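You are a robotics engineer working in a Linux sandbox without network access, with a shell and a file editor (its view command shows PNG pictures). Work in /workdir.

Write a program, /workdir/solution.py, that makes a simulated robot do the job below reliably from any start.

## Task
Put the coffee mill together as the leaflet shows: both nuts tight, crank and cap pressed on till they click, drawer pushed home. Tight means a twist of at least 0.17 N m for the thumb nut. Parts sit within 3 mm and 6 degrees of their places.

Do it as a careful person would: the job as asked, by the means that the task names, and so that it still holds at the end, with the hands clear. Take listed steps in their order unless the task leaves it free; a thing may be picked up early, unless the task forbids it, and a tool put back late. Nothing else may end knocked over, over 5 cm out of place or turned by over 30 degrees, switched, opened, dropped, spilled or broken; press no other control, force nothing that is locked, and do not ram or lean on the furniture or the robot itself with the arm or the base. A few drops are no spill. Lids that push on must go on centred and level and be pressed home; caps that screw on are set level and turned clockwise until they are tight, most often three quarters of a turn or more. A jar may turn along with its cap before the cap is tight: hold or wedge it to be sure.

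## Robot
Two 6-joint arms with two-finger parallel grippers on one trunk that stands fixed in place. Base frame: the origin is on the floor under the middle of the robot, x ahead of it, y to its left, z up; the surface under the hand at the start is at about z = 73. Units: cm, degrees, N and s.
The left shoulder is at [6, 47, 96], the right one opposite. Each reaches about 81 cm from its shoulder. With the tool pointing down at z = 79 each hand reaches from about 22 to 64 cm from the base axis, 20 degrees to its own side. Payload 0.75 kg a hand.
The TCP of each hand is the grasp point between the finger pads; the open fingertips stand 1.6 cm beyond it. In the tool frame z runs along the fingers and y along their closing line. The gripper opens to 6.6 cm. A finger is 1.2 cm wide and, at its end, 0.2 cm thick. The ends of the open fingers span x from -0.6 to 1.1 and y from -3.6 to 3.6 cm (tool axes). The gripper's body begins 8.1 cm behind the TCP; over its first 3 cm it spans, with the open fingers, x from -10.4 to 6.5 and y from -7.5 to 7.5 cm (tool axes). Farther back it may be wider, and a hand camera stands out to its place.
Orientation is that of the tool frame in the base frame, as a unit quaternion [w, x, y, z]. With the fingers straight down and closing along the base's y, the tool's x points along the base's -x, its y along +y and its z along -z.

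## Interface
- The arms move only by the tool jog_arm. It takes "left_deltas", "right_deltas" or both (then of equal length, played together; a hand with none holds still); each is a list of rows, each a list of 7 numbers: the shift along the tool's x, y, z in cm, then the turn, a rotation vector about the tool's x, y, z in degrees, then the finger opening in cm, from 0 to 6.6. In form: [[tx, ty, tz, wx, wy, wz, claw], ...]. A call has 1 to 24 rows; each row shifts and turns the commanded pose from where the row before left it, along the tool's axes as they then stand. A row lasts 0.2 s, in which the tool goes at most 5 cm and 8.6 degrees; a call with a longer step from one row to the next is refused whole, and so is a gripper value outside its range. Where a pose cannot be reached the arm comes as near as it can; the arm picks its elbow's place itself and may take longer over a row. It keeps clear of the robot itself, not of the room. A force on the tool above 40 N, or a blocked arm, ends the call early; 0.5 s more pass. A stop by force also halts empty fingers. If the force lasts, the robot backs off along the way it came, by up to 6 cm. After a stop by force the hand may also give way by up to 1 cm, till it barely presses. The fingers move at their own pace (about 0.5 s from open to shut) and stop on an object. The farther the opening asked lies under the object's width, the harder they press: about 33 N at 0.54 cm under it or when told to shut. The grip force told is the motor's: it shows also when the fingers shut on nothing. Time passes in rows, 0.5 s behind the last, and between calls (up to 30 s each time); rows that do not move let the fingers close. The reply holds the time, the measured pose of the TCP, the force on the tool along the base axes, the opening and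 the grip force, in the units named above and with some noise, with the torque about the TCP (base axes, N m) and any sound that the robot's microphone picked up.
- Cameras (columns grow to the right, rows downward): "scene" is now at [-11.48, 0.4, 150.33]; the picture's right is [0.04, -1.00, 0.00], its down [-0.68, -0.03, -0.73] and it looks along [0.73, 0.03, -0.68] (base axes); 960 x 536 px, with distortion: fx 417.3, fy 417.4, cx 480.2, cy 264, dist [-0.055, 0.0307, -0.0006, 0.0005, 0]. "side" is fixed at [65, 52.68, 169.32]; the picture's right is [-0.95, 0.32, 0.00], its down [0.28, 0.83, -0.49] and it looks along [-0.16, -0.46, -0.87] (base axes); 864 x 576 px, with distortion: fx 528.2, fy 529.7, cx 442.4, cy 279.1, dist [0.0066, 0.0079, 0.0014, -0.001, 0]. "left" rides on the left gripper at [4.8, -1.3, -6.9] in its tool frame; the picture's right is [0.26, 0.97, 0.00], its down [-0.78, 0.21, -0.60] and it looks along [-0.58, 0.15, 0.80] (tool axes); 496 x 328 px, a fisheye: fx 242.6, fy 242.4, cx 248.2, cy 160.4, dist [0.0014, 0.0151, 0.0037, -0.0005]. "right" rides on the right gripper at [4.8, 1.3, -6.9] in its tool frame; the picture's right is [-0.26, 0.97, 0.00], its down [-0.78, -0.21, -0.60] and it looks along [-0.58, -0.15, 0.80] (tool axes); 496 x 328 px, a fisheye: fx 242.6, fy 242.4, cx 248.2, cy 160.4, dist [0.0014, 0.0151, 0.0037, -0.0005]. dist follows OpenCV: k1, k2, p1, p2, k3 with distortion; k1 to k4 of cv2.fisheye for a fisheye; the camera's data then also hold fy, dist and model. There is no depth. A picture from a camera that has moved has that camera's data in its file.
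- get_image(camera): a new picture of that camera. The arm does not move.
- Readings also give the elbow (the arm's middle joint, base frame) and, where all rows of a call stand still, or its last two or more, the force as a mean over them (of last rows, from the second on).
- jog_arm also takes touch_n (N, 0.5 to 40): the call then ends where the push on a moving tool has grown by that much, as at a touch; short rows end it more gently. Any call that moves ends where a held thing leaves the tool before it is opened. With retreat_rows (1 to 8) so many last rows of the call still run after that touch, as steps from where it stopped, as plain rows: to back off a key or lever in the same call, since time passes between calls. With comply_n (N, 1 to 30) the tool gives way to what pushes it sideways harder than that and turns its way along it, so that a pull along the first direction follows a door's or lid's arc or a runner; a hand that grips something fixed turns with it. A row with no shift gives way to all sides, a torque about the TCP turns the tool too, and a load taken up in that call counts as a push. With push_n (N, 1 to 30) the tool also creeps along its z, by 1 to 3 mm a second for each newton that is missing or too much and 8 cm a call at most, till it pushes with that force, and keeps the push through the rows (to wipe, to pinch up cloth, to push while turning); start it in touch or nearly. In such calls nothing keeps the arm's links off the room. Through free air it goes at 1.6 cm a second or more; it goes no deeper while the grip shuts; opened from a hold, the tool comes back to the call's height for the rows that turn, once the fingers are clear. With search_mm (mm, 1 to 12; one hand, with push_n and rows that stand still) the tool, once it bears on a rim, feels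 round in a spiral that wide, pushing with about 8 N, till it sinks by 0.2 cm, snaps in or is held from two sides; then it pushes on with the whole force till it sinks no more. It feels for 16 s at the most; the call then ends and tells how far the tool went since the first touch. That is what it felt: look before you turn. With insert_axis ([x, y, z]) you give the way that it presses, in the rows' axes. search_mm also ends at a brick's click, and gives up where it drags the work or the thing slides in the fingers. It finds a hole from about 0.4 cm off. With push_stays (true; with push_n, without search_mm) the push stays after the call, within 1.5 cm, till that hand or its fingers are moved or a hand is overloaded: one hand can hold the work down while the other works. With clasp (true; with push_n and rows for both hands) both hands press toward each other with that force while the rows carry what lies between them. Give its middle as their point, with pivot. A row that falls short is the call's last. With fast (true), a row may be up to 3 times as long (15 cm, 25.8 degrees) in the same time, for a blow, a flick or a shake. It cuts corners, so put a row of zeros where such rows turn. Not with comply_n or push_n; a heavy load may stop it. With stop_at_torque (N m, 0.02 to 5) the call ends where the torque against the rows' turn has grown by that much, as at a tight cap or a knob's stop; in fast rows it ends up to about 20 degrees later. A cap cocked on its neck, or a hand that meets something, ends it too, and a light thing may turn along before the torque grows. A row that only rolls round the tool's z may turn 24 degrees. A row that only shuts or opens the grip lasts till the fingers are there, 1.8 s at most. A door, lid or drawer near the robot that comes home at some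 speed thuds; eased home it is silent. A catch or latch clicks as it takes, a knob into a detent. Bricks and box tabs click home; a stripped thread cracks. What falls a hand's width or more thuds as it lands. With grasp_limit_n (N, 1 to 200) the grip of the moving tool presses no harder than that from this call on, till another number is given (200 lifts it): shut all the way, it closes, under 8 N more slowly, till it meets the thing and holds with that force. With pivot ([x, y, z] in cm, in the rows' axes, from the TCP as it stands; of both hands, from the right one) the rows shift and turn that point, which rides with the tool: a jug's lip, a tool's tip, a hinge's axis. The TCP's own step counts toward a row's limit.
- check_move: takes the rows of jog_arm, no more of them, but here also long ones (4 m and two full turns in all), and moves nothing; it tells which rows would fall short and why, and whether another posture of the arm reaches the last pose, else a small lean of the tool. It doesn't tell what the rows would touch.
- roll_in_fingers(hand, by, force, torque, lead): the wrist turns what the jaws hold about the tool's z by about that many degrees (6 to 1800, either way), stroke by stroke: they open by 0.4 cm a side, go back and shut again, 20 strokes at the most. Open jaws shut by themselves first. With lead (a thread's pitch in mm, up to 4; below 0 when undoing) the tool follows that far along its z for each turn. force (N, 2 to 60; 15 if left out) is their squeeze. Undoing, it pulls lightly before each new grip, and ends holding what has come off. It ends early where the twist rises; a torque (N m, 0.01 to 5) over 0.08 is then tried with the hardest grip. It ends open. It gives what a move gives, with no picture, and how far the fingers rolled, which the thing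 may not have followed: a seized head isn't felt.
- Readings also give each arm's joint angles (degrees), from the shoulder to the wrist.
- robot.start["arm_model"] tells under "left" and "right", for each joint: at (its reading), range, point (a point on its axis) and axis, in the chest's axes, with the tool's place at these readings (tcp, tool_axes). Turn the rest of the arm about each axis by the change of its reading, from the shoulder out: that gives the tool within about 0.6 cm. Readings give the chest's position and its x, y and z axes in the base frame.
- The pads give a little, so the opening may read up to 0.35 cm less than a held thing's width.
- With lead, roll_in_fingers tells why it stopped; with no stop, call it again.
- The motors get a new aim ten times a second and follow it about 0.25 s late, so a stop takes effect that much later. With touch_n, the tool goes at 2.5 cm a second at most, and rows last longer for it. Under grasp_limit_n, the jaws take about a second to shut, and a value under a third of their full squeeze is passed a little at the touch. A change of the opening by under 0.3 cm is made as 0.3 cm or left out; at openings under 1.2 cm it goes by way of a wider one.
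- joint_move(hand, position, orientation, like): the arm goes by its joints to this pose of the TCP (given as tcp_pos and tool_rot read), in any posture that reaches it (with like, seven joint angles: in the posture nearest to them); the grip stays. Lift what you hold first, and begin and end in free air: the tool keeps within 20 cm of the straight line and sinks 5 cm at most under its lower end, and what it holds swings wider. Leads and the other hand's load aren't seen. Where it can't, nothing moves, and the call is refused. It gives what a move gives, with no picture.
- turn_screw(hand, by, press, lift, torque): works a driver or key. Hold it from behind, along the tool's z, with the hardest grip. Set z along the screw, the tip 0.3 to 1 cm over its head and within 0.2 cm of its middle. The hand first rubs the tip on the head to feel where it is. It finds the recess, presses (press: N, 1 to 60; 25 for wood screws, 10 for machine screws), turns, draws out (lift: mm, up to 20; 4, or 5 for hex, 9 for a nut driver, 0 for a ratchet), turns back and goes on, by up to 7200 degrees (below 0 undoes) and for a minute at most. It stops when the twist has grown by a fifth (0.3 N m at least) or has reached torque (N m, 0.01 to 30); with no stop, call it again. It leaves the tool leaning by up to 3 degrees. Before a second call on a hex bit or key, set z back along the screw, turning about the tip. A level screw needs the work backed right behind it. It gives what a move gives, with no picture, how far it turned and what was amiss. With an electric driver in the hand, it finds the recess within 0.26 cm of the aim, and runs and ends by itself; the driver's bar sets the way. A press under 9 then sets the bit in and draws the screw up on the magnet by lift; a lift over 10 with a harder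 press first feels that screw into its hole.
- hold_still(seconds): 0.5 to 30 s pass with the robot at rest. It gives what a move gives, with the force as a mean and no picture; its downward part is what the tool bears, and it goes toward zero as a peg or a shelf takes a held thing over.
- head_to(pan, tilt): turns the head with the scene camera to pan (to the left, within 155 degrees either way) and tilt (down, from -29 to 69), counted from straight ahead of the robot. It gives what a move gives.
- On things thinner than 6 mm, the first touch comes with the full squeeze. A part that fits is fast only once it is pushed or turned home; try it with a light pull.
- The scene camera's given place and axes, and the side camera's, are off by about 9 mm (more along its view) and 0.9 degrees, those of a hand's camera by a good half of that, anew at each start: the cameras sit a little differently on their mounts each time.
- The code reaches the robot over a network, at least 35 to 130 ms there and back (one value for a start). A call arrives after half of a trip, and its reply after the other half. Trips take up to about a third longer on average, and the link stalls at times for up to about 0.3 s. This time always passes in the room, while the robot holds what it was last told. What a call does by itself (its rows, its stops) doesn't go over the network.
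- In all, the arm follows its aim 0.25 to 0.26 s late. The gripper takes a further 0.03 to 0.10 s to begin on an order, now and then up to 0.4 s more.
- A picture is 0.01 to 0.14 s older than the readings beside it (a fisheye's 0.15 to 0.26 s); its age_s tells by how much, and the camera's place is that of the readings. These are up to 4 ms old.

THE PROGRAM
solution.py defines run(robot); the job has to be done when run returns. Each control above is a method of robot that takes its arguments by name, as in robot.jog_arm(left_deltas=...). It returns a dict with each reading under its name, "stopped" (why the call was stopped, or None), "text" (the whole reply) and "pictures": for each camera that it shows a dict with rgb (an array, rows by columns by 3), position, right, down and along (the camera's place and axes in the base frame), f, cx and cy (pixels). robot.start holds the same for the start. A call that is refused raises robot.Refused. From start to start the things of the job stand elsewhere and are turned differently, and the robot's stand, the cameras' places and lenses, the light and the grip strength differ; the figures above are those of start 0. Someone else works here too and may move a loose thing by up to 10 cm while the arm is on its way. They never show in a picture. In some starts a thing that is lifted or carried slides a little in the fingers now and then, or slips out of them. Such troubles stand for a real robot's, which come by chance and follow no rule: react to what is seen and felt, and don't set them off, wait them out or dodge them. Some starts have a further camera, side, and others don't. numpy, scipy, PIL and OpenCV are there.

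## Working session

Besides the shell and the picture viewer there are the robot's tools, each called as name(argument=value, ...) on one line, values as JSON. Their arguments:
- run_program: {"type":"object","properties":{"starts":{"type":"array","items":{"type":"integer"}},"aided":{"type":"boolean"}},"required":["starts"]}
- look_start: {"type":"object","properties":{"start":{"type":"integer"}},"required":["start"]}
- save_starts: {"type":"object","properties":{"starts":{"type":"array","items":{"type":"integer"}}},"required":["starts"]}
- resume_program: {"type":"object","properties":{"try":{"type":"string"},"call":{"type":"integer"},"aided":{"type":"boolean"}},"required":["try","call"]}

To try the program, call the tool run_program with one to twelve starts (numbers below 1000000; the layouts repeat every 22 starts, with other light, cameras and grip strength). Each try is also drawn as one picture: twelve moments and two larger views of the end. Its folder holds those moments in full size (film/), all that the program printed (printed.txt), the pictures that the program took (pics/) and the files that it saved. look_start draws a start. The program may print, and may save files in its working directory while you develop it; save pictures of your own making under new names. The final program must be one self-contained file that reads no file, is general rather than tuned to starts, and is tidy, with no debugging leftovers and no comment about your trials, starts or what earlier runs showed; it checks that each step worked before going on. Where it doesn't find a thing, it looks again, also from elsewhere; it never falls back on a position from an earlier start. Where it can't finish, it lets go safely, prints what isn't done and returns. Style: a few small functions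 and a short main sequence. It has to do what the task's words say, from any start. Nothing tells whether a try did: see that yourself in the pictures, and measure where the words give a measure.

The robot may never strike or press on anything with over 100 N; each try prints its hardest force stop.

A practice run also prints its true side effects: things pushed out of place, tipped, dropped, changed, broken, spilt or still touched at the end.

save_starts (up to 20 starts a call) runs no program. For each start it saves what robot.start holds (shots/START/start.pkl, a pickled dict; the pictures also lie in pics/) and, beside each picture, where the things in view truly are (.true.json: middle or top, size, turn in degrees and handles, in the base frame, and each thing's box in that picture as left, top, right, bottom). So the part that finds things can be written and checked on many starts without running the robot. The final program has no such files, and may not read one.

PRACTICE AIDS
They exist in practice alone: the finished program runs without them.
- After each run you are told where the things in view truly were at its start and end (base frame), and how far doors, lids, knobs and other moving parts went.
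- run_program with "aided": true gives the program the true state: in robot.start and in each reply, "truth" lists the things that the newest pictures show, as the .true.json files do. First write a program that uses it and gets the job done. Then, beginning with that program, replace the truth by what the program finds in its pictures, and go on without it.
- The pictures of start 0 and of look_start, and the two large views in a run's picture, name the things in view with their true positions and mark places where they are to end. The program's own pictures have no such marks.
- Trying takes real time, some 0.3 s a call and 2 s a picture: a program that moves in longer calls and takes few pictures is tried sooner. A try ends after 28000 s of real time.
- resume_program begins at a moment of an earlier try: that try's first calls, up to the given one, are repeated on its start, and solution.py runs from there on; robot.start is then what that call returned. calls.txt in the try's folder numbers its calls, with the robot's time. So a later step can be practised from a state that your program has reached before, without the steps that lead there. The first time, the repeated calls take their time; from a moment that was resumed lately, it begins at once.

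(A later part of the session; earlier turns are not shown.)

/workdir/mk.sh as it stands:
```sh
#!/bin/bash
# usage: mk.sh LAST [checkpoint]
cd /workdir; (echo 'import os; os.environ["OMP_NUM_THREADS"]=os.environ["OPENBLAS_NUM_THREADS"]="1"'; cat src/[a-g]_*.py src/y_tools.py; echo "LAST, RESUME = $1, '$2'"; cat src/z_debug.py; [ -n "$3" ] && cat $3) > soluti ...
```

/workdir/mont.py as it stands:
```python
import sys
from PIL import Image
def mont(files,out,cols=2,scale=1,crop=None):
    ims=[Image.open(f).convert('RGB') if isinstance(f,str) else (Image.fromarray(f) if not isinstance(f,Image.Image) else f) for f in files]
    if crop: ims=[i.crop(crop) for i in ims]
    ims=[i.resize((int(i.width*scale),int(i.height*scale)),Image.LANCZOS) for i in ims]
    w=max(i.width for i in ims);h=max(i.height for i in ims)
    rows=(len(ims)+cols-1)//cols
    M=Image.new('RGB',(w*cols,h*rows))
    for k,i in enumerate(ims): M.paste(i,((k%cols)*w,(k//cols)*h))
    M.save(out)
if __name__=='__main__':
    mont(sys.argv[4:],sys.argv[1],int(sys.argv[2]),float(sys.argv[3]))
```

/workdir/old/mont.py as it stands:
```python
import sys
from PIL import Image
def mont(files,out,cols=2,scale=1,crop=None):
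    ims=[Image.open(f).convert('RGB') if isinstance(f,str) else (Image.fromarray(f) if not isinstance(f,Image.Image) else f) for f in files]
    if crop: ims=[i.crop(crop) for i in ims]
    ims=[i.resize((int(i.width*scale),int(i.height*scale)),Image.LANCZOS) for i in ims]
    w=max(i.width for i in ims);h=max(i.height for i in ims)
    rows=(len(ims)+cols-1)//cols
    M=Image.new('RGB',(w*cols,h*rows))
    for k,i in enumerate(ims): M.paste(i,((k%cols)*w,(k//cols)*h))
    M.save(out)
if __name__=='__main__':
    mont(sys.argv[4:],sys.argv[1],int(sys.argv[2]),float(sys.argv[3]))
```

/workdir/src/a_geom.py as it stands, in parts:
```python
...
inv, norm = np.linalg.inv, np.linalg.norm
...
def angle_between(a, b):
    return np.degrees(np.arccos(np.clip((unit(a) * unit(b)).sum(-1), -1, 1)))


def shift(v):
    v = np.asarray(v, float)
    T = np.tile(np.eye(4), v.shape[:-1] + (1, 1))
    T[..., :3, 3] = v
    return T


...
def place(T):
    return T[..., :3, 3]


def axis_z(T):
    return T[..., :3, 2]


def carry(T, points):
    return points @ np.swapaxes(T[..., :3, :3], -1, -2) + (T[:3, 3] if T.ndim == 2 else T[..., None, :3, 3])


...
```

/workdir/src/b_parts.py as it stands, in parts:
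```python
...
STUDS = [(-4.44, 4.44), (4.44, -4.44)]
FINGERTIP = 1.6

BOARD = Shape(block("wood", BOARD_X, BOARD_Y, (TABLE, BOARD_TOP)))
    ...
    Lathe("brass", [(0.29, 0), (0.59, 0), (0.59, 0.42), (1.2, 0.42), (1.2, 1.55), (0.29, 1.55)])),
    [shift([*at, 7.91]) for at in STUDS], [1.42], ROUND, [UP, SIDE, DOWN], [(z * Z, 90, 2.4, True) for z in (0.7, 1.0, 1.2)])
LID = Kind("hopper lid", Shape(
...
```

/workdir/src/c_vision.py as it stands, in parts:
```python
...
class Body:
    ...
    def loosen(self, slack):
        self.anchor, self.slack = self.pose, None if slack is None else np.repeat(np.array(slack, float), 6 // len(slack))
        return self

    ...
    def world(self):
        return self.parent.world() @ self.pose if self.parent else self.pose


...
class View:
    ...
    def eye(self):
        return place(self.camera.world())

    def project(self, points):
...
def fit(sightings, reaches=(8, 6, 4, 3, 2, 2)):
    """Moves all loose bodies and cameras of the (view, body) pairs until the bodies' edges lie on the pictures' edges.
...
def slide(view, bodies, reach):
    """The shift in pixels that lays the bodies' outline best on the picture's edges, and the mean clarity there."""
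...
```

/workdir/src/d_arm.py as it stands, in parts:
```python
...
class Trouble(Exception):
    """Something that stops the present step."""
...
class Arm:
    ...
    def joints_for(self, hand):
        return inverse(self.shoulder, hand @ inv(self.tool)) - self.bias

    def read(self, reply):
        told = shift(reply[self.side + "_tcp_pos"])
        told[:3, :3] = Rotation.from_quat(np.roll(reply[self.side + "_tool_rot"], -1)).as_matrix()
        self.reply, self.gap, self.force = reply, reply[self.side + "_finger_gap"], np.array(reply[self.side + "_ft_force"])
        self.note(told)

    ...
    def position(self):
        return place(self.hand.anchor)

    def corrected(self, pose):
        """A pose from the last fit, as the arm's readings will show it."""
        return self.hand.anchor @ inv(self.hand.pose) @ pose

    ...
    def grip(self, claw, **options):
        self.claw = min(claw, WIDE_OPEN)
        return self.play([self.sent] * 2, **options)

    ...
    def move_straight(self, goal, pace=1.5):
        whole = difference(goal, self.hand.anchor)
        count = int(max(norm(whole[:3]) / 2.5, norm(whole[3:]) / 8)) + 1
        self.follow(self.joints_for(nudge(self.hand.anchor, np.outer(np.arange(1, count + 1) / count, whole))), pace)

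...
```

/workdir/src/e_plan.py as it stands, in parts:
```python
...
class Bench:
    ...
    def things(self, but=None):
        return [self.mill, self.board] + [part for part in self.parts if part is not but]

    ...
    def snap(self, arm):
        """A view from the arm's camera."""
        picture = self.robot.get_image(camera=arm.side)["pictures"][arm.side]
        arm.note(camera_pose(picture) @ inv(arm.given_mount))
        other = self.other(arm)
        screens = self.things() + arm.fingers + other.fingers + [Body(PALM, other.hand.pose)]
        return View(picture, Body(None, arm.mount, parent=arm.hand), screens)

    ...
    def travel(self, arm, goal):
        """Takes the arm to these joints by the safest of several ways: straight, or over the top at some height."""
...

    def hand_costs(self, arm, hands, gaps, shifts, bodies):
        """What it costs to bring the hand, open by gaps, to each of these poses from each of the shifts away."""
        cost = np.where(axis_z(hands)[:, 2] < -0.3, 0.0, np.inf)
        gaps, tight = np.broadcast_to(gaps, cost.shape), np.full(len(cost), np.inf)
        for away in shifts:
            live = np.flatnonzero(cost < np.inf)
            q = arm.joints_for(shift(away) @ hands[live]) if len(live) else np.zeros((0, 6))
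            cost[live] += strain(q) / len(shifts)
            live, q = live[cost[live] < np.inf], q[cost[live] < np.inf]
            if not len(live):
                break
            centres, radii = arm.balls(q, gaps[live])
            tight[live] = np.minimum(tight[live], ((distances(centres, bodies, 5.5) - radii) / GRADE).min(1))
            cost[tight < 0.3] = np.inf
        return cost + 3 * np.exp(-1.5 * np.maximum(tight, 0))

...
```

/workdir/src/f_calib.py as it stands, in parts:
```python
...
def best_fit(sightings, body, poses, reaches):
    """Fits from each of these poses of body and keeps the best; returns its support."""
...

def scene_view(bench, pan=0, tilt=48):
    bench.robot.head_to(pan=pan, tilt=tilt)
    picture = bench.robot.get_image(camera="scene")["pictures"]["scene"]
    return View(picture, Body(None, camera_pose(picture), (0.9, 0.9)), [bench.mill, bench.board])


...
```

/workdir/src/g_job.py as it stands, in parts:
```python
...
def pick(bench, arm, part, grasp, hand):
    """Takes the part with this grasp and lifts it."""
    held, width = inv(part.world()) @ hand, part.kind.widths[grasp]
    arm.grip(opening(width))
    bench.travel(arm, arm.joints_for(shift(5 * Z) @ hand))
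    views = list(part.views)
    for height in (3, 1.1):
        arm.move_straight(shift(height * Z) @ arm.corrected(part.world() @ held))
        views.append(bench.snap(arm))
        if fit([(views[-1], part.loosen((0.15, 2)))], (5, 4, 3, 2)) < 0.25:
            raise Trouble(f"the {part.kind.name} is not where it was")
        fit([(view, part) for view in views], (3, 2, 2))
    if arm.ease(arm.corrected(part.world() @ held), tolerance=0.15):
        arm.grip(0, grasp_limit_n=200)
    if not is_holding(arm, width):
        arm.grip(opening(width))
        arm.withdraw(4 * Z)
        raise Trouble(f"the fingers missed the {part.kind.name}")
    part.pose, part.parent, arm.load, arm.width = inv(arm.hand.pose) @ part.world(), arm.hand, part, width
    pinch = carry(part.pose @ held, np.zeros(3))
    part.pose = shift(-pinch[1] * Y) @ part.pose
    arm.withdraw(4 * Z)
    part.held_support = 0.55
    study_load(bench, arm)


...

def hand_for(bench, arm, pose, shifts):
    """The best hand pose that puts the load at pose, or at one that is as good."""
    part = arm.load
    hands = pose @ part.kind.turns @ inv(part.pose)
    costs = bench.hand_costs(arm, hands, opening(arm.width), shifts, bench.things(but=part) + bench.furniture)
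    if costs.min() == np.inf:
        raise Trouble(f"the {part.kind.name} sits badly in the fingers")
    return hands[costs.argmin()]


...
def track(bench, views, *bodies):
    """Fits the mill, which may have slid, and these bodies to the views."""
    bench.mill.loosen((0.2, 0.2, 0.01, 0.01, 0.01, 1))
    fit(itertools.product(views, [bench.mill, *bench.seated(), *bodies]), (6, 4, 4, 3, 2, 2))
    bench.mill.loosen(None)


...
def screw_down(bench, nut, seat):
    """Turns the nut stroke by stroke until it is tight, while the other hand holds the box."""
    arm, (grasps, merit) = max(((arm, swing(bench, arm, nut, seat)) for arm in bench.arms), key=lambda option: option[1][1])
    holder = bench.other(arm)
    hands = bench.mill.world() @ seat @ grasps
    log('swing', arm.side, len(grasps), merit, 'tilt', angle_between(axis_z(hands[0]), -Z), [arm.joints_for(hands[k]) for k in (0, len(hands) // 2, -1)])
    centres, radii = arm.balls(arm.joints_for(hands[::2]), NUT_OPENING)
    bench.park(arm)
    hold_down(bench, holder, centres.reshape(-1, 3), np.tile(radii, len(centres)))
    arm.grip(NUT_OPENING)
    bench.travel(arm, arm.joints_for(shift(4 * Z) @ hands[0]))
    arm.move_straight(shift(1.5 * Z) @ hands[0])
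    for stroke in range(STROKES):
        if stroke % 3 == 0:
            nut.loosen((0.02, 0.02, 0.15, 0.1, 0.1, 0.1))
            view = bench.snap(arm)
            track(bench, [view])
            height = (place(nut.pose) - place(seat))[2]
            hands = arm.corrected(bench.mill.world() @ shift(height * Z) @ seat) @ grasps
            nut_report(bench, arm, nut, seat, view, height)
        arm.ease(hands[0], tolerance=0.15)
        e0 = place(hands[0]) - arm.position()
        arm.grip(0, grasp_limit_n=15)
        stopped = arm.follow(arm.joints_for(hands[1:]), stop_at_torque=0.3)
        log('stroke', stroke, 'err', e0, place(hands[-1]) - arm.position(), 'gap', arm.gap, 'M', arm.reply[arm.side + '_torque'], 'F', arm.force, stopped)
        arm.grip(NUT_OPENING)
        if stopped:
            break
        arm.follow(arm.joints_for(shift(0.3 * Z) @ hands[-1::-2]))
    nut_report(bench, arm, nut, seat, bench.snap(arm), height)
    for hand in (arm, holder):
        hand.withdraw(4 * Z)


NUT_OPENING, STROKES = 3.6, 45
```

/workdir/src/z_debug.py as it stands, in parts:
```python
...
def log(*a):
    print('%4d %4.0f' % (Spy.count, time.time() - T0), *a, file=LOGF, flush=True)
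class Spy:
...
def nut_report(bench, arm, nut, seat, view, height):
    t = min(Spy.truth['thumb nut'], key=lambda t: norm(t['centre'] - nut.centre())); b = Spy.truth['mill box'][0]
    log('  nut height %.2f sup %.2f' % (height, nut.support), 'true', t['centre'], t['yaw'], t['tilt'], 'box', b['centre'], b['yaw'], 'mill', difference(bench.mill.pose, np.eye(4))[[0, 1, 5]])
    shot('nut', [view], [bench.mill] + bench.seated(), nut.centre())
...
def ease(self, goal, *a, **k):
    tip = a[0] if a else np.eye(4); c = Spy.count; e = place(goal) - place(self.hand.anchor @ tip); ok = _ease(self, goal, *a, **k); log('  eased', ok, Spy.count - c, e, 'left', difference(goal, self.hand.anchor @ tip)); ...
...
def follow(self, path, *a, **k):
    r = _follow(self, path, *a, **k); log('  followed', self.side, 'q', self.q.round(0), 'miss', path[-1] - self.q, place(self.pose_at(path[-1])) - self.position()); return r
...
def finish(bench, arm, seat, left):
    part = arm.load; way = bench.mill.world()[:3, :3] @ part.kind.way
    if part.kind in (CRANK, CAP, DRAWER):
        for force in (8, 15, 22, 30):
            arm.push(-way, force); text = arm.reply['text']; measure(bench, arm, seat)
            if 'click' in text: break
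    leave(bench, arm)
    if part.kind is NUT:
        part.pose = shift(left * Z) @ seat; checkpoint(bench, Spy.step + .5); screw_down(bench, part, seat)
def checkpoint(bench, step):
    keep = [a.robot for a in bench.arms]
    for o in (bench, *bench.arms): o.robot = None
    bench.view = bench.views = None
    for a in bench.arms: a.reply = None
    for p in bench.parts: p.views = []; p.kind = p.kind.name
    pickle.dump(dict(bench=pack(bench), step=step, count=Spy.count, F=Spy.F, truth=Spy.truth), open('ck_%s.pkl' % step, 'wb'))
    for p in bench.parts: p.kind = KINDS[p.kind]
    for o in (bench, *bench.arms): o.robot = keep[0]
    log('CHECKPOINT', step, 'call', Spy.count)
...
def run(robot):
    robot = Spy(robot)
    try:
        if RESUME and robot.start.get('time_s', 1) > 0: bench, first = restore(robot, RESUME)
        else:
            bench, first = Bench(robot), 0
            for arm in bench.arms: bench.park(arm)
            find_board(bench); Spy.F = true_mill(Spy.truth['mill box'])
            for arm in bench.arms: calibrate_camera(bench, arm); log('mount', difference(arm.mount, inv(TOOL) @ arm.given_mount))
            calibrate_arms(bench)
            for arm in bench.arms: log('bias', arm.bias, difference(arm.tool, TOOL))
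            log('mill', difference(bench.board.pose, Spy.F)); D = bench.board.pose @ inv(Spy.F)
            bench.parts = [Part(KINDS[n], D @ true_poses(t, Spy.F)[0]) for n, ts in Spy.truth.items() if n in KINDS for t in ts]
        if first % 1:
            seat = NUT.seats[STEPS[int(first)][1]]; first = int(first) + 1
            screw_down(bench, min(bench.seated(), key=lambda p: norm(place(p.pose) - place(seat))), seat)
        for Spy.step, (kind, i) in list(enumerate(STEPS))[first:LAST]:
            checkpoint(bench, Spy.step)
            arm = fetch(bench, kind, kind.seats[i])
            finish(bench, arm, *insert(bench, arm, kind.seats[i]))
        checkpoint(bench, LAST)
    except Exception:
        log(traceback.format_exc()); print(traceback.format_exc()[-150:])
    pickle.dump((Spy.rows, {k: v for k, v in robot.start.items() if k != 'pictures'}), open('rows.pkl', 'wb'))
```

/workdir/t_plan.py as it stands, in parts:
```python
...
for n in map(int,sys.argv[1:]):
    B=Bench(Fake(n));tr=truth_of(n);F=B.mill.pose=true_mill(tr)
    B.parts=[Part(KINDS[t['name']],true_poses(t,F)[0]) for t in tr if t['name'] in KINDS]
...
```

View /workdir/v/a.png

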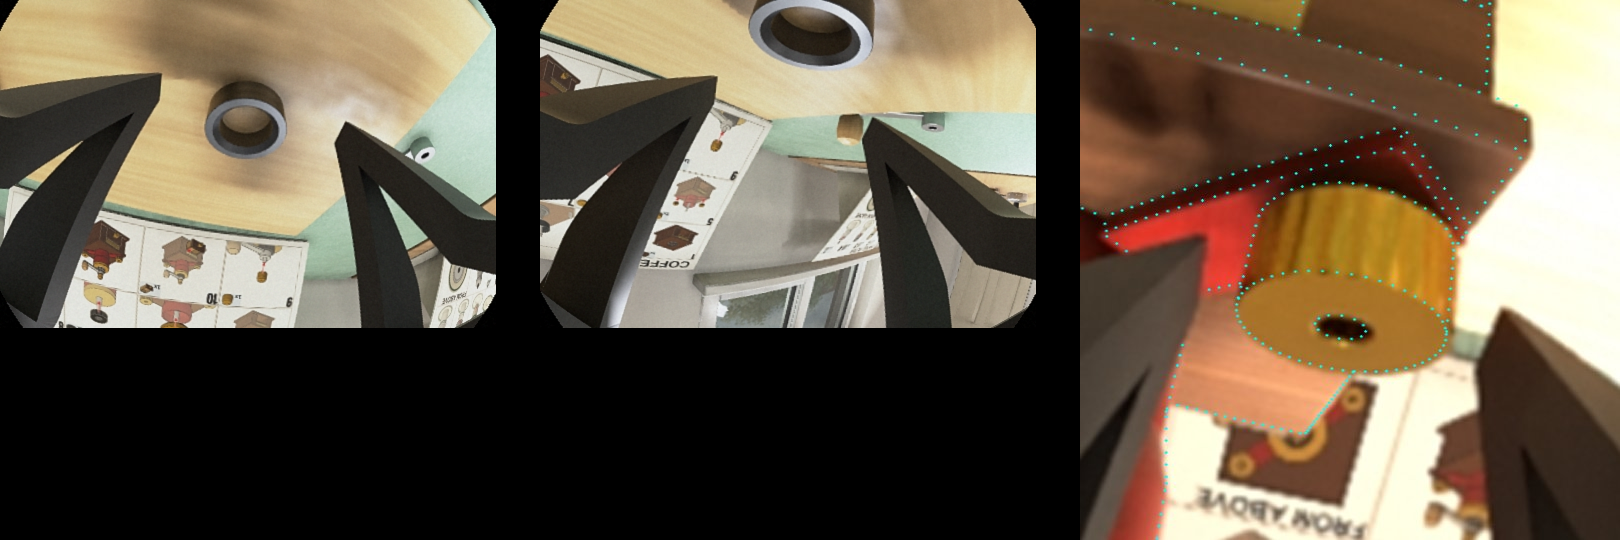

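```bash
cd /workdir; python3 - <<'EOF'
s=open('src/b_parts.py').read()
s=s.replace("[shift([*at, 7.91]) for at in STUDS], [1.42]","[shift([*at, 8.62]) for at in STUDS], [0.71]")
s=s.replace("FINGERTIP = 1.6\n","THREAD = 0.6                                                                    # how far a nut screws down\nFINGERTIP = 1.6\n")
open('src/b_parts.py','w').write(s)

s=open('src/f_calib.py').read()
s=s.replace('''def scene_view(''','''def recentre(view, body, reach):
    """Shifts a body across the line of sight to where the picture shows it, at most `reach` pixels away."""
    pixels, _ = slide(view, [body], reach)
    middle = carry(body.world(), body.shape.middle)
    slope = (view.project(middle + 0.1 * np.eye(3)) - view.project(middle)).T / 0.1
    return shift(np.linalg.pinv(slope) @ pixels) @ body.pose


def scene_view(''')
open('src/f_calib.py','w').write(s)

s=open('src/g_job.py').read()
a=s.index("    bench.travel(arm, arm.joints_for(shift(5 * Z) @ hand))");b=s.index("    if arm.ease(arm.corrected(part.world() @ held)")
s=s[:a]+'''    back = -3.5 * axis_z(hand) + 1.5 * Z
    bench.travel(arm, arm.joints_for(shift(back + 1.5 * Z) @ hand))
    views = list(part.views)
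    for away, reach in ((back, 20), (1.1 * Z, 10)):
        arm.move_straight(shift(away) @ arm.corrected(part.world() @ held))
        views.append(bench.snap(arm))
        poses = [part.pose, recentre(views[-1], part, reach)]
        if best_fit([(views[-1], part.loosen((0.3, 2)))], part, poses, (6, 4, 3, 2)) < 0.3:
            raise Trouble(f"the {part.kind.name} is not where it was")
        arm.hand.pose, part.pose = part.anchor @ inv(part.pose) @ arm.hand.pose, part.anchor
        fit([(view, part.loosen((1, 2))) for view in views], (3, 2, 2))
'''+s[b:]
s=s.replace('''def hand_for(bench, arm, pose, shifts):''','''def hand_for(bench, arm, pose, shifts):''').replace("shifts, bench.things(but=part) + bench.furniture)\n    if costs.min()","shifts, bench.things(but=part) + bench.furniture, -0.3)\n    if costs.min()")
a=s.index("    for stroke in range(STROKES):");b=s.index("    nut_report(bench, arm, nut, seat, bench.snap(arm), height)")
s=s[:a]+'''    torque = 0.15
    for stroke in range(STROKES):
        if stroke % 4 == 0 or stopped:
            nut.loosen((0.02, 0.02, 0.15, 0.1, 0.1, 0.1))
            view = bench.snap(arm)
            track(bench, [view])
            height = (place(nut.pose) - place(seat))[2]
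            hands = arm.corrected(bench.mill.world() @ shift(height * Z) @ seat) @ grasps
            nut_report(bench, arm, nut, seat, view, height)
        if norm(place(hands[0]) - arm.position()) > 0.25:
            arm.ease(hands[0], tolerance=0.15)
        e0 = place(hands[0]) - arm.position()
        arm.grip(0)
        stopped = arm.follow(arm.joints_for(hands[1:]), 9, stop_at_torque=torque)
        reached = angle_between(hands[:, :3, 1], arm.hand.anchor[:3, 1]).argmin()
        log('stroke', stroke, torque, reached, 'err', e0, place(hands[reached]) - arm.position(), 'gap', arm.gap, 'M', arm.reply[arm.side + '_torque'], 'F', arm.force, stopped)
        arm.grip(NUT_OPENING)
        if stopped:
            torque += 0.05
            if torque > 0.6:
                break
        arm.follow(arm.joints_for(hands[reached::-1]), 9)
        if height < 0.16 and not stopped and torque > 0.27:
            STROKE_LOG.append(1)
            if len(STROKE_LOG) > 2: break
'''+s[b:]
s=s.replace("NUT_OPENING, STROKES = 3.6, 45","NUT_OPENING, STROKES, STROKE_LOG = 3.6, 32, []")
s=s.replace('''    arm, (grasps, merit) = max(''','''    seat = shift(-THREAD * Z) @ seat
    arm, (grasps, merit) = max(''')
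open('src/g_job.py','w').write(s)

s=open('src/e_plan.py').read()
s=s.replace("def hand_costs(self, arm, hands, gaps, shifts, bodies):","def hand_costs(self, arm, hands, gaps, shifts, bodies, least=0.3):").replace("cost[tight < 0.3] = np.inf","cost[tight < least] = np.inf").replace("3 * np.exp(-1.5 * np.maximum(tight, 0))","3 * np.exp(-1.5 * np.maximum(tight, -1))")
open('src/e_plan.py','w').write(s)

s=open('src/z_debug.py').read()
s=s.replace("checkpoint(bench, Spy.step + .5); screw_down(bench, part, seat)","checkpoint(bench, Spy.step + .5)\n        if SCREW(): screw_down(bench, part, seat)")
s=s.replace("def checkpoint(","def SCREW(): return True\ndef checkpoint(")
s=s.replace("            bench, first = Bench(robot), 0\n","            bench, first = Bench(robot), 0; Spy.key = Spy.truth['burr spindle'][0]['centre'][0]\n")
open('src/z_debug.py','w').write(s)
EOF
cat > x5.py <<'EOF'
def SCREW(): return Spy.key==61.7 and Spy.step==3
_finish=finish
def finish(bench,arm,seat,left):
    _finish(bench,arm,seat,left)
    if SCREW(): raise Trouble('enough')
EOF
./mk.sh 10 "" x5.py; sed -i 's/F=B.mill.pose=true_mill/F=B.board.pose=true_mill/' t_plan.py; python3 t_plan.py 2 8 9 11 12 2>&1 | cut -c1-330
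```

```text
1418 solution.py
2 3s spin:L66v(0.7,0.7) ring:L48v(0.7,0.8) hopp:R42v(0.7,0.8) nut:R48v(0.7,0.8) nut:R60v(0.7,0.8) lid:R48v(0.8,0.8) coll:R54v(0.9,0.9) cran:L42v(1.0,0.9) cap:R48v(0.9,0.9) draw:R33^(1.7,1.1)
8 4s spin:L54^(0.6,0.7) ring:L30^(0.7,0.7) hopp:R42v(0.7,0.8) nut:R8v(0.7,0.8) nut:R48v(0.9,1.0)R25^(0.8,0.9) lid:R48v(1.1,0.8) coll:R48v(0.9,0.9) cran:L35v(0.8,0.8) cap:R48v(0.9,0.9) draw:R18^(0.7,1.0)
9 4s spin:L60^(0.7,0.8) ring:L48v(0.7,0.9) hopp:R36v(0.7,0.7) nut:R42^(0.7,0.7) nut:R48v(0.7,0.7) lid:R42^(0.7,0.7) coll:R42^(0.8,0.9) cran:L26^(0.9,1.7)R30^(0.9,1.2) cap:R48v(0.9,0.9) draw:L6v(0.7,0.7)R18^(0.7,0.7)
11 4s spin:L66v(0.7,0.8) ring:L54v(0.7,0.9) hopp:R36v(0.7,0.7) nut:R42^(0.7,0.7) nut:R48v(0.7,0.7) lid:R42^(0.7,0.7) coll:R48v(0.9,0.9) cran:L37^(0.9,0.9)R30^(0.9,1.2) cap:R48v(0.9,0.9) draw:R18^(0.7,0.7)
12 5s spin:L54^(0.6,0.7) ring:L42v(0.8,0.8) hopp:R48v(0.7,0.8) nut:R48v(0.7,0.8) nut:R60v(0.8,0.8) lid:R48v(1.1,0.8) coll:R42v(0.9,0.9) cran:L25^(2.3,1.7)R36^(1.5,2.0) cap:R48v(0.9,0.9) draw:L45^(1.1,0.7)L18^(0.7,0.8)
```

run_program(starts=[6,2,9,11], aided=true)

```text
start 6: the program ran to its end; ended at 433 s after 301 calls; force stops 0; side effects: none; picture: runs/023_start6/film.png
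truly, at the start (base frame, cm): burr spindle middle [61.7, 28.5, 79.5], turned 180.0 degrees; burr ring middle [42.0, 5.0, 75.3], turned 9.0 degrees; bean hopper middle [57.9, -13.9, 77.2], turned -6.0 degrees; hopper lid middle [64.5, -34.2, 75.4], turned -72.0 degrees; setting collar middle [40.4, -4.0, 74.4], turned -97.0 degrees; grounds drawer middle [53.1, 19.9, 76.4], turned 106.0 degrees; thumb nut middle [49.5, -26.2, 75.3], turned -137.0 degrees; thumb nut middle [65.3, -23.2, 75.3], turned 35.0 degrees; mill crank middle [53.7, 30.0, 76.1], turned 0.0 degrees; spindle cap middle [47.7, -15.9, 75.4], turned -110.0 degrees; mill box middle [55.5, 0.5, 79.1], turned -90.0 degrees; coffee mill board middle [54.5, 0.5, 73.7], turned -90.0 degrees
truly, at the end (base frame, cm): burr spindle middle [55.5, 0.6, 87.1], turned -134.0 degrees; burr ring middle [55.5, 0.5, 83.6], turned -72.0 degrees; bean hopper middle [55.6, 0.5, 84.8], turned -45.0 degrees; hopper lid middle [64.5, -34.2, 75.4], turned -72.0 degrees; setting collar middle [40.4, -4.0, 74.4], turned -96.0 degrees; grounds drawer middle [53.1, 19.9, 76.4], turned 106.0 degrees; thumb nut middle [49.5, -26.2, 75.3], turned -137.0 degrees; thumb nut middle [54.2, -4.4, 83.1], turned 22.0 degrees; mill crank middle [53.7, 30.0, 76.1], turned 0.0 degrees; spindle cap middle [47.7, -15.9, 75.4], turned -110.0 degrees; mill box middle [55.5, 0.5, 79.1], turned -90.0 degrees; coffee mill board middle [54.5, 0.5, 73.7], turned -90.0 degrees; coffee mill leaflet middle [82.1, 22.8, 86.3], turned -93.0 degrees
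un_path>.Trouble: the right arm was stopped: stopped in row 22 (right hand): the held thing left the tool; the commanded pose is now the measured one

start 2: the program ran to its end; ended at 635 s after 462 calls; force stops 0; side effects: none; picture: runs/023_start2/film.png
truly, at the start (base frame, cm): burr spindle middle [66.4, 23.8, 79.5], turned 142.0 degrees; burr ring middle [52.8, 24.7, 75.3], turned 73.0 degrees; bean hopper middle [54.5, -14.5, 77.2], turned 0.0 degrees; hopper lid middle [67.0, -23.7, 75.4], turned 80.0 degrees; setting collar middle [42.4, -12.7, 75.1], turned -35.0 degrees; grounds drawer middle [39.8, 4.0, 76.1], turned -26.0 degrees; thumb nut middle [53.2, -27.4, 75.3], turned -16.0 degrees; thumb nut middle [62.3, -29.7, 75.3], turned -167.0 degrees; mill crank middle [55.3, 38.6, 74.6], turned -14.0 degrees; spindle cap middle [49.6, -9.0, 75.4], turned -130.0 degrees; mill box middle [55.5, 0.5, 79.1], turned -90.0 degrees; coffee mill board middle [54.5, 0.5, 73.7], turned -90.0 degrees
truly, at the end (base frame, cm): burr spindle middle [55.7, 0.3, 87.1], turned 123.0 degrees; burr ring middle [55.6, 0.4, 83.6], turned -38.0 degrees; bean hopper middle [55.7, 0.4, 84.8], turned -46.0 degrees; hopper lid middle [55.7, 0.4, 87.7], turned 96.0 degrees; setting collar middle [42.4, -12.7, 75.1], turned -35.0 degrees; grounds drawer middle [39.8, 4.0, 76.1], turned -26.0 degrees; thumb nut middle [51.3, 4.8, 83.9], turned -69.0 degrees; thumb nut middle [60.0, -4.1, 83.9], turned -169.0 degrees; mill crank middle [55.3, 38.6, 74.6], turned -14.0 degrees; spindle cap middle [49.6, -9.0, 75.4], turned -130.0 degrees; coffee mill board middle [54.5, 0.5, 73.7], turned -90.0 degrees; mill box middle [55.7, 0.4, 79.1],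 turned -90.0 degrees
^^
  File "solution.py", line 846, in plan
    raise Trouble(f"no way to take the {kind.name}")
<run_path>.Trouble: no way to take the setting collar

start 9: the program ran to its end; ended at 641 s after 470 calls; force stops 0; side effects: none; picture: runs/023_start9/film.png
truly, at the start (base frame, cm): burr spindle middle [65.5, 24.0, 79.5], turned 1.0 degrees; burr ring middle [51.4, 6.1, 75.3], turned -105.0 degrees; bean hopper middle [54.5, -19.5, 77.2], turned 0.0 degrees; hopper lid middle [42.0, -24.4, 75.4], turned -27.0 degrees; setting collar middle [42.7, -37.8, 75.1], turned -78.0 degrees; grounds drawer middle [42.1, 18.6, 76.4], turned 167.0 degrees; thumb nut middle [42.3, -6.9, 75.3], turned -63.0 degrees; thumb nut middle [64.0, -35.4, 75.3], turned -116.0 degrees; mill crank middle [54.6, 27.8, 75.4], turned -59.0 degrees; spindle cap middle [63.9, -27.9, 75.4], turned 104.0 degrees; mill box middle [55.5, -4.5, 79.1], turned -90.0 degrees; coffee mill board middle [54.5, -4.5, 73.7], turned -90.0 degrees
truly, at the end (base frame, cm): burr spindle middle [55.6, -4.8, 87.1], turned 22.0 degrees; burr ring middle [55.5, -4.7, 83.6], turned -77.0 degrees; bean hopper middle [55.5, -4.6, 84.8], turned -47.0 degrees; hopper lid middle [55.5, -4.7, 87.7], turned 95.0 degrees; setting collar middle [42.7, -37.8, 75.1], turned -78.0 degrees; grounds drawer middle [42.1, 18.6, 76.4], turned 167.0 degrees; thumb nut middle [51.3, -0.2, 83.9], turned -40.0 degrees; thumb nut middle [59.7, -9.3, 83.9], turned -16.0 degrees; mill crank middle [54.6, 27.8, 75.4], turned -59.0 degrees; spindle cap middle [63.9, -27.9, 75.4], turned 104.0 degrees; mill box middle [55.5, -4.7, 79.1], turned -92.0 degrees; coffee mill board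 middle [54.5, -4.5, 73.7], turned -90.0 degrees
^^
  File "solution.py", line 846, in plan
    raise Trouble(f"no way to take the {kind.name}")
<run_path>.Trouble: no way to take the setting collar

start 11: the program ran to its end; ended at 580 s after 411 calls; force stops 0; side effects: mill nut0 is still touched; picture: runs/023_start11/film.png
truly, at the start (base frame, cm): burr spindle middle [54.8, 13.2, 79.5], turned -40.0 degrees; burr ring middle [48.1, 29.2, 75.3], turned 78.0 degrees; bean hopper middle [56.2, -15.9, 77.2], turned -177.0 degrees; hopper lid middle [41.7, -27.4, 75.4], turned -54.0 degrees; setting collar middle [61.8, -36.1, 75.1], turned -151.0 degrees; grounds drawer middle [42.6, -1.5, 76.4], turned -5.0 degrees; thumb nut middle [54.5, -35.0, 75.3], turned -65.0 degrees; thumb nut middle [49.6, -26.0, 75.3], turned -120.0 degrees; mill crank middle [57.1, 24.1, 75.6], turned -73.0 degrees; spindle cap middle [56.0, -26.9, 75.4], turned -64.0 degrees; mill box middle [55.5, -4.5, 79.1], turned -90.0 degrees; coffee mill board middle [54.5, -4.5, 73.7], turned -90.0 degrees
truly, at the end (base frame, cm): burr spindle middle [56.0, -5.4, 87.1], turned -122.0 degrees; burr ring middle [56.0, -5.3, 83.6], turned -26.0 degrees; bean hopper middle [55.9, -5.4, 84.8], turned 131.0 degrees; hopper lid middle [41.7, -27.4, 75.4], turned -54.0 degrees; setting collar middle [61.8, -36.1, 75.1], turned -151.0 degrees; grounds drawer middle [42.6, -1.5, 76.4], turned -5.0 degrees; thumb nut middle [60.0, -10.2, 83.9], turned -82.0 degrees; thumb nut middle [51.9, -0.7, 83.9], turned 154.0 degrees; mill crank middle [57.2, 24.1, 75.6], turned -73.0 degrees; spindle cap middle [56.0, -26.9, 75.4], turned -64.0 degrees; mill box middle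 [55.9, -5.4, 79.1], turned -94.0 degrees; coffee mill board middle [54.5, -4.5, 73.7], turned -90.0 degrees; coffee mill leaflet middle [80.5, 24.7, 86.3], turned -91.0 degrees
e "solution.py", line 1127, in pass_gate
    raise Trouble(f"the {part.kind.name} would not go on")
<run_path>.Trouble: the thumb nut would not go on
```

```bash
cd /workdir; cat > lg.sh <<'EOF'
#!/bin/bash
# lg.sh run pattern-from [n]
grep -v "jog\|followed\|study" runs/$1/log.txt | grep -v '^  File\|^    [a-z~^]\|^     *[~^]' | sed -n "/$2/,\$p" | cut -c1-${4:-205} | head -${3:-40}
EOF
chmod +x lg.sh; sed -n '/CHECKPOINT 3 /,$p' runs/023_start6/log.txt | grep -v "^  File\|^    [a-z~]" | tail -16 | cut -c1-200; ./lg.sh 023_start11 "CHECKPOINT 3 " 70 | grep -v "eased True"; python3 mont.py v/a.png 3 1 $(ls runs/023_start6/o_*study.jpg | tail -1) $(ls runs/023_start6/pics/*right.png | tail -2)
```

```text
 294  234    jog r 1 claw 3.8  pos [65.34, -23.6, 77.14] F [2.3, 0.8, 3.5] M [0.01, 0.12, 0.17] gap 3.8 0.0 
 295  235    jog r 1 claw 3.8  pos [65.12, -23.79, 76.69] F [-2.8, -0.6, 3.7] M [-0.04, -0.07, -0.04] gap 3.8 0.1 
 296  235    jog r 1 claw 3.8  pos [65.07, -23.82, 76.47] F [-11.3, -3.2, 6.6] M [-0.08, -0.03, -0.02] gap 3.82 0.5 
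 296  235   eased True 5 [-0.05  0.07 -1.06] left [ 0.1   0.03  0.07  0.01 -0.19 -0.1 ]
 297  236    jog r 2 claw 0.0 {'grasp_limit_n': 200} pos [65.06, -23.68, 76.46] F [-7.4, -1.8, 5.2] M [0.02, 0.18, 0.2] gap 2.34 33.3 
 298  237    jog r 8 claw 0.0  pos [64.94, -23.65, 80.24] F [11.6, 2.8, -7.2] M [0.02, -0.14, -0.16] gap 2.34 33.0 
 298  237   followed right q [ 13.  51.  70.  51.  36. -84.] miss [ 0.02 -0.15 -0.21 -0.11 -0.08  0.32] [0.16 0.03 0.27]
 299  238   study thumb nut sup 0.64 moved [-0.08  0.02 -0.06 -1.3   0.24  1.18] gap 2.34
 299  238 > insert 
 300  239    jog r 11 claw 0.0  pos [63.22, -24.11, 98.62] F [13.9, 3.3, -2.5] M [0.0, 0.11, 0.06] gap 2.34 33.5 
 300  239   followed right q [ 13.  28.  80.  51.  36. -84.] miss [ 0.03  0.4  -0.54 -0.08 -0.09 -0.08] [ 0.23  0.05 -0.04]
 301  242    jog r 24 claw 0.0  pos [54.21, -3.29, 96.95] F [5.6, 4.4, 1.8] M [-0.03, 0.15, 0.0] gap 0.0 25.4 !!['heard: thud', 'stopped in row 22 (right hand): the held thing left the tool; the comma
 301  242 Traceback (most recent call last):
                        ~~~~~~^^^^^^^^^^^^^^^^^^^^^^^^^^^
<run_path>.Trouble: the right arm was stopped: stopped in row 22 (right hand): the held thing left the tool; the commanded pose is now the measured one

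 254  210 CHECKPOINT 3 call 254
 263  216   locate thumb nut sup 0.84 [ 49.67 -26.27  74.7 ] tilt 1.2@-165 yaw -120.1 err [-0.08 -0.02  0.16] true tilt 0 [array([ 0.04, -0.02, -0.  ,  0.01, -0.  , -0.  ]), array([-0.04,  0.02, -0.  , -0.
 263  217 > pick right thumb nut tilt 42 az 95 v depth 0.90
 278  225 > insert 
 281  231 > pass_gate 0.71
 287  236   measure thumb nut off [-0.04  0.08  1.77  0.68  0.62 -0.08] sup 0.62 box 0.51 moved [-0.04  0.05 -0.25] hand [ 0.06 -0.01  0.12] mill [-0.   -0.13  0.14] true [-4.4, 4.4, 10.8, 1] est [-4.47  4
 293  239   measure thumb nut off [-0.11 -0.07  0.82 -0.34  0.18  0.06] sup 0.64 box 0.51 moved [-0.03  0.05 -0.06] hand [ 0.07 -0.06 -0.01] mill [ 0.   -0.13  0.09] true [-4.5, 4.3, 10.0, 1] est [-4.54  4
 299  244   measure thumb nut off [-0.01  0.01  0.28 -0.7  -0.53 -0.08] sup 0.68 box 0.47 moved [-0.04  0.06 -0.27] hand [ 0.06 -0.03 -0.02] mill [ 0.01 -0.15  0.08] true [-4.4, 4.4, 9.5, 1] est [-4.45  4.
 302  246   eased False 3 [ 0.01 -0.01 -0.58] left [-0.08 -0.05 -0.44 -0.13  0.32  0.03]
 304  248   measure thumb nut off [ 0.06  0.04  0.16  0.   -0.51 -0.06] sup 0.65 box 0.49 moved [-0.03  0.04 -0.23] hand [ 0.06 -0.02 -0.01] mill [ 0.02 -0.14  0.17] true [-4.4, 4.4, 9.4, 0] est [-4.38  4.
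 304  248 > release 
 306  249 CHECKPOINT 3.5 call 306
 306  249 CHECKPOINT 4 call 306
 316  256   locate thumb nut sup 0.82 [ 54.54 -35.28  74.66] tilt 2.0@170 yaw -65.1 err [-0.1  -0.    0.12] true tilt 0 [array([ 0.04, -0.01,  0.03,  0.04, -0.01, -0.  ]), array([-0.04,  0.01, -0.03, -0.04
 316  256 > pick right thumb nut tilt 42 az 77 ^ depth 0.90
 333  266 > insert 
 334  268 > pass_gate 0.71
 341  275   measure thumb nut off [-0.14  0.06  1.8  -1.6   0.87  0.11] sup 0.79 box 0.51 moved [-0.01 -0.   -0.18] hand [-0.01  0.11 -0.1 ] mill [ 0.02 -0.12  0.04] true [4.3, -4.4, 10.8, 3] est [ 4.31 -4
 347  278   measure thumb nut off [ 0.   -0.05  0.98 -0.76  0.05  0.6 ] sup 0.78 box 0.52 moved [ 0.   -0.01 -0.08] hand [-0.    0.09 -0.06] mill [ 0.03 -0.12 -0.03] true [4.4, -4.4, 9.9, 2] est [ 4.44 -4.
 354  284   eased False 7 [ 0.    0.07 -0.77] left [-0.02 -0.02 -0.28 -0.31 -0.24  0.07]
 356  285   measure thumb nut off [0.02 0.02 0.49 0.86 0.47 0.07] sup 0.80 box 0.52 moved [ 0.   -0.01 -0.12] hand [ 0.01  0.09 -0.03] mill [ 0.07 -0.11 -0.15] true [4.5, -4.4, 9.4, 0] est [ 4.47 -4.43  9.
 359  305   measure thumb nut off [ 0.14 -0.2   0.49  1.86  0.21 -4.72] sup 0.78 box 0.50 moved [-0.   -0.01 -0.19] hand [ 0.04  0.06 -0.1 ] mill [ 0.17 -0.42 -0.9 ] true [4.4, -4.3, 9.4, 0] est [ 4.58 -4.
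 362  308   measure thumb nut off [-0.11 -0.05  0.52  4.15  0.07  0.16] sup 0.73 box 0.43 moved [0.02 0.06 1.96] hand [ 0.03  0.11 -0.22] mill [ 0.09 -0.44 -0.93] true [4.4, -4.4, 9.6, 1] est [ 4.33 -4.54 
 364  310   measure thumb nut off [-0.13 -0.01  0.49  5.82  0.41  0.08] sup 0.76 box 0.44 moved [-0.    0.02  0.54] hand [ 0.01  0.09 -0.23] mill [ 0.07 -0.46 -0.73] true [4.4, -4.4, 9.6, 1] est [ 4.31 -4.
 381  323   measure thumb nut off [-0.03  0.02  0.51  0.36 -0.1   0.69] sup 0.83 box 0.52 moved [ 0.   -0.    0.03] hand [-0.04  0.09 -0.09] mill [ 0.19 -0.59 -1.4 ] true [4.5, -4.3, 9.4, 0] est [ 4.41 -4.
 384  326   measure thumb nut off [-0.14  0.02  0.72 -0.71  0.31  0.56] sup 0.79 box 0.47 moved [-0.    0.    0.04] hand [-0.04  0.07 -0.08] mill [ 0.09 -0.63 -1.47] true [4.4, -4.4, 9.6, 1] est [ 4.3  -4.
 386  328   measure thumb nut off [-0.13  0.01  0.71 -0.53  0.31  0.83] sup 0.79 box 0.50 moved [-0.    0.    0.09] hand [-0.05  0.06 -0.1 ] mill [ 0.06 -0.62 -1.59] true [4.4, -4.4, 9.6, 1] est [ 4.31 -4.
 391  332   eased False 5 [ 0.14 -0.01 -0.5 ] left [-0.06 -0.12 -0.35 -0.65  0.04  0.56]
 393  334   measure thumb nut off [-0.03  0.06  0.5   0.38 -0.02 -0.94] sup 0.83 box 0.51 moved [-0.01  0.   -0.19] hand [-0.04  0.07 -0.14] mill [ 0.17 -0.61 -1.29] true [4.4, -4.4, 9.4, 0] est [ 4.41 -4.
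 396  349   measure thumb nut off [-0.02 -0.03  0.55  0.69 -0.85  1.39] sup 0.83 box 0.48 moved [ 0.01 -0.02 -0.24] hand [-0.04  0.08 -0.1 ] mill [ 0.22 -0.74 -2.55] true [4.4, -4.4, 9.4, 0] est [ 4.41 -4.
 399  352   measure thumb nut off [-0.07 -0.13  0.76 -0.28  0.08  1.23] sup 0.81 box 0.54 moved [0.   0.01 0.23] hand [-0.03  0.03  0.05] mill [ 0.12 -0.77 -3.57] true [4.4, -4.4, 9.5, 0] est [ 4.37 -4.56 
 401  354   measure thumb nut off [-0.03 -0.01  0.58  0.46 -0.    1.56] sup 0.81 box 0.55 moved [ 0.   -0.    0.04] hand [-0.03  0.06 -0.15] mill [ 0.08 -0.81 -3.82] true [4.4, -4.3, 9.5, 1] est [ 4.41 -4.
 406  358   eased False 5 [ 0.03  0.01 -0.37] left [-0.1  -0.15 -0.4  -0.69  0.09  0.22]
 408  360   measure thumb nut off [ 0.05 -0.01  0.58  0.14  0.18 -0.86] sup 0.80 box 0.54 moved [-0.    0.   -0.07] hand [ 0.    0.03 -0.16] mill [ 0.13 -0.77 -3.26] true [4.3, -4.4, 9.5, 1] est [ 4.5  -4.
 411  380   measure thumb nut off [ 0.16 -0.16  0.58  0.33 -3.52 -0.92] sup 0.87 box 0.52 moved [-0.   -0.02 -0.66] hand [-0.01  0.02 -0.05] mill [ 0.31 -0.91 -4.13] true [4.4, -4.5, 9.4, 0] est [ 4.56 -4.
 411  380 Traceback (most recent call last):
<run_path>.Trouble: the thumb nut would not go on
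```

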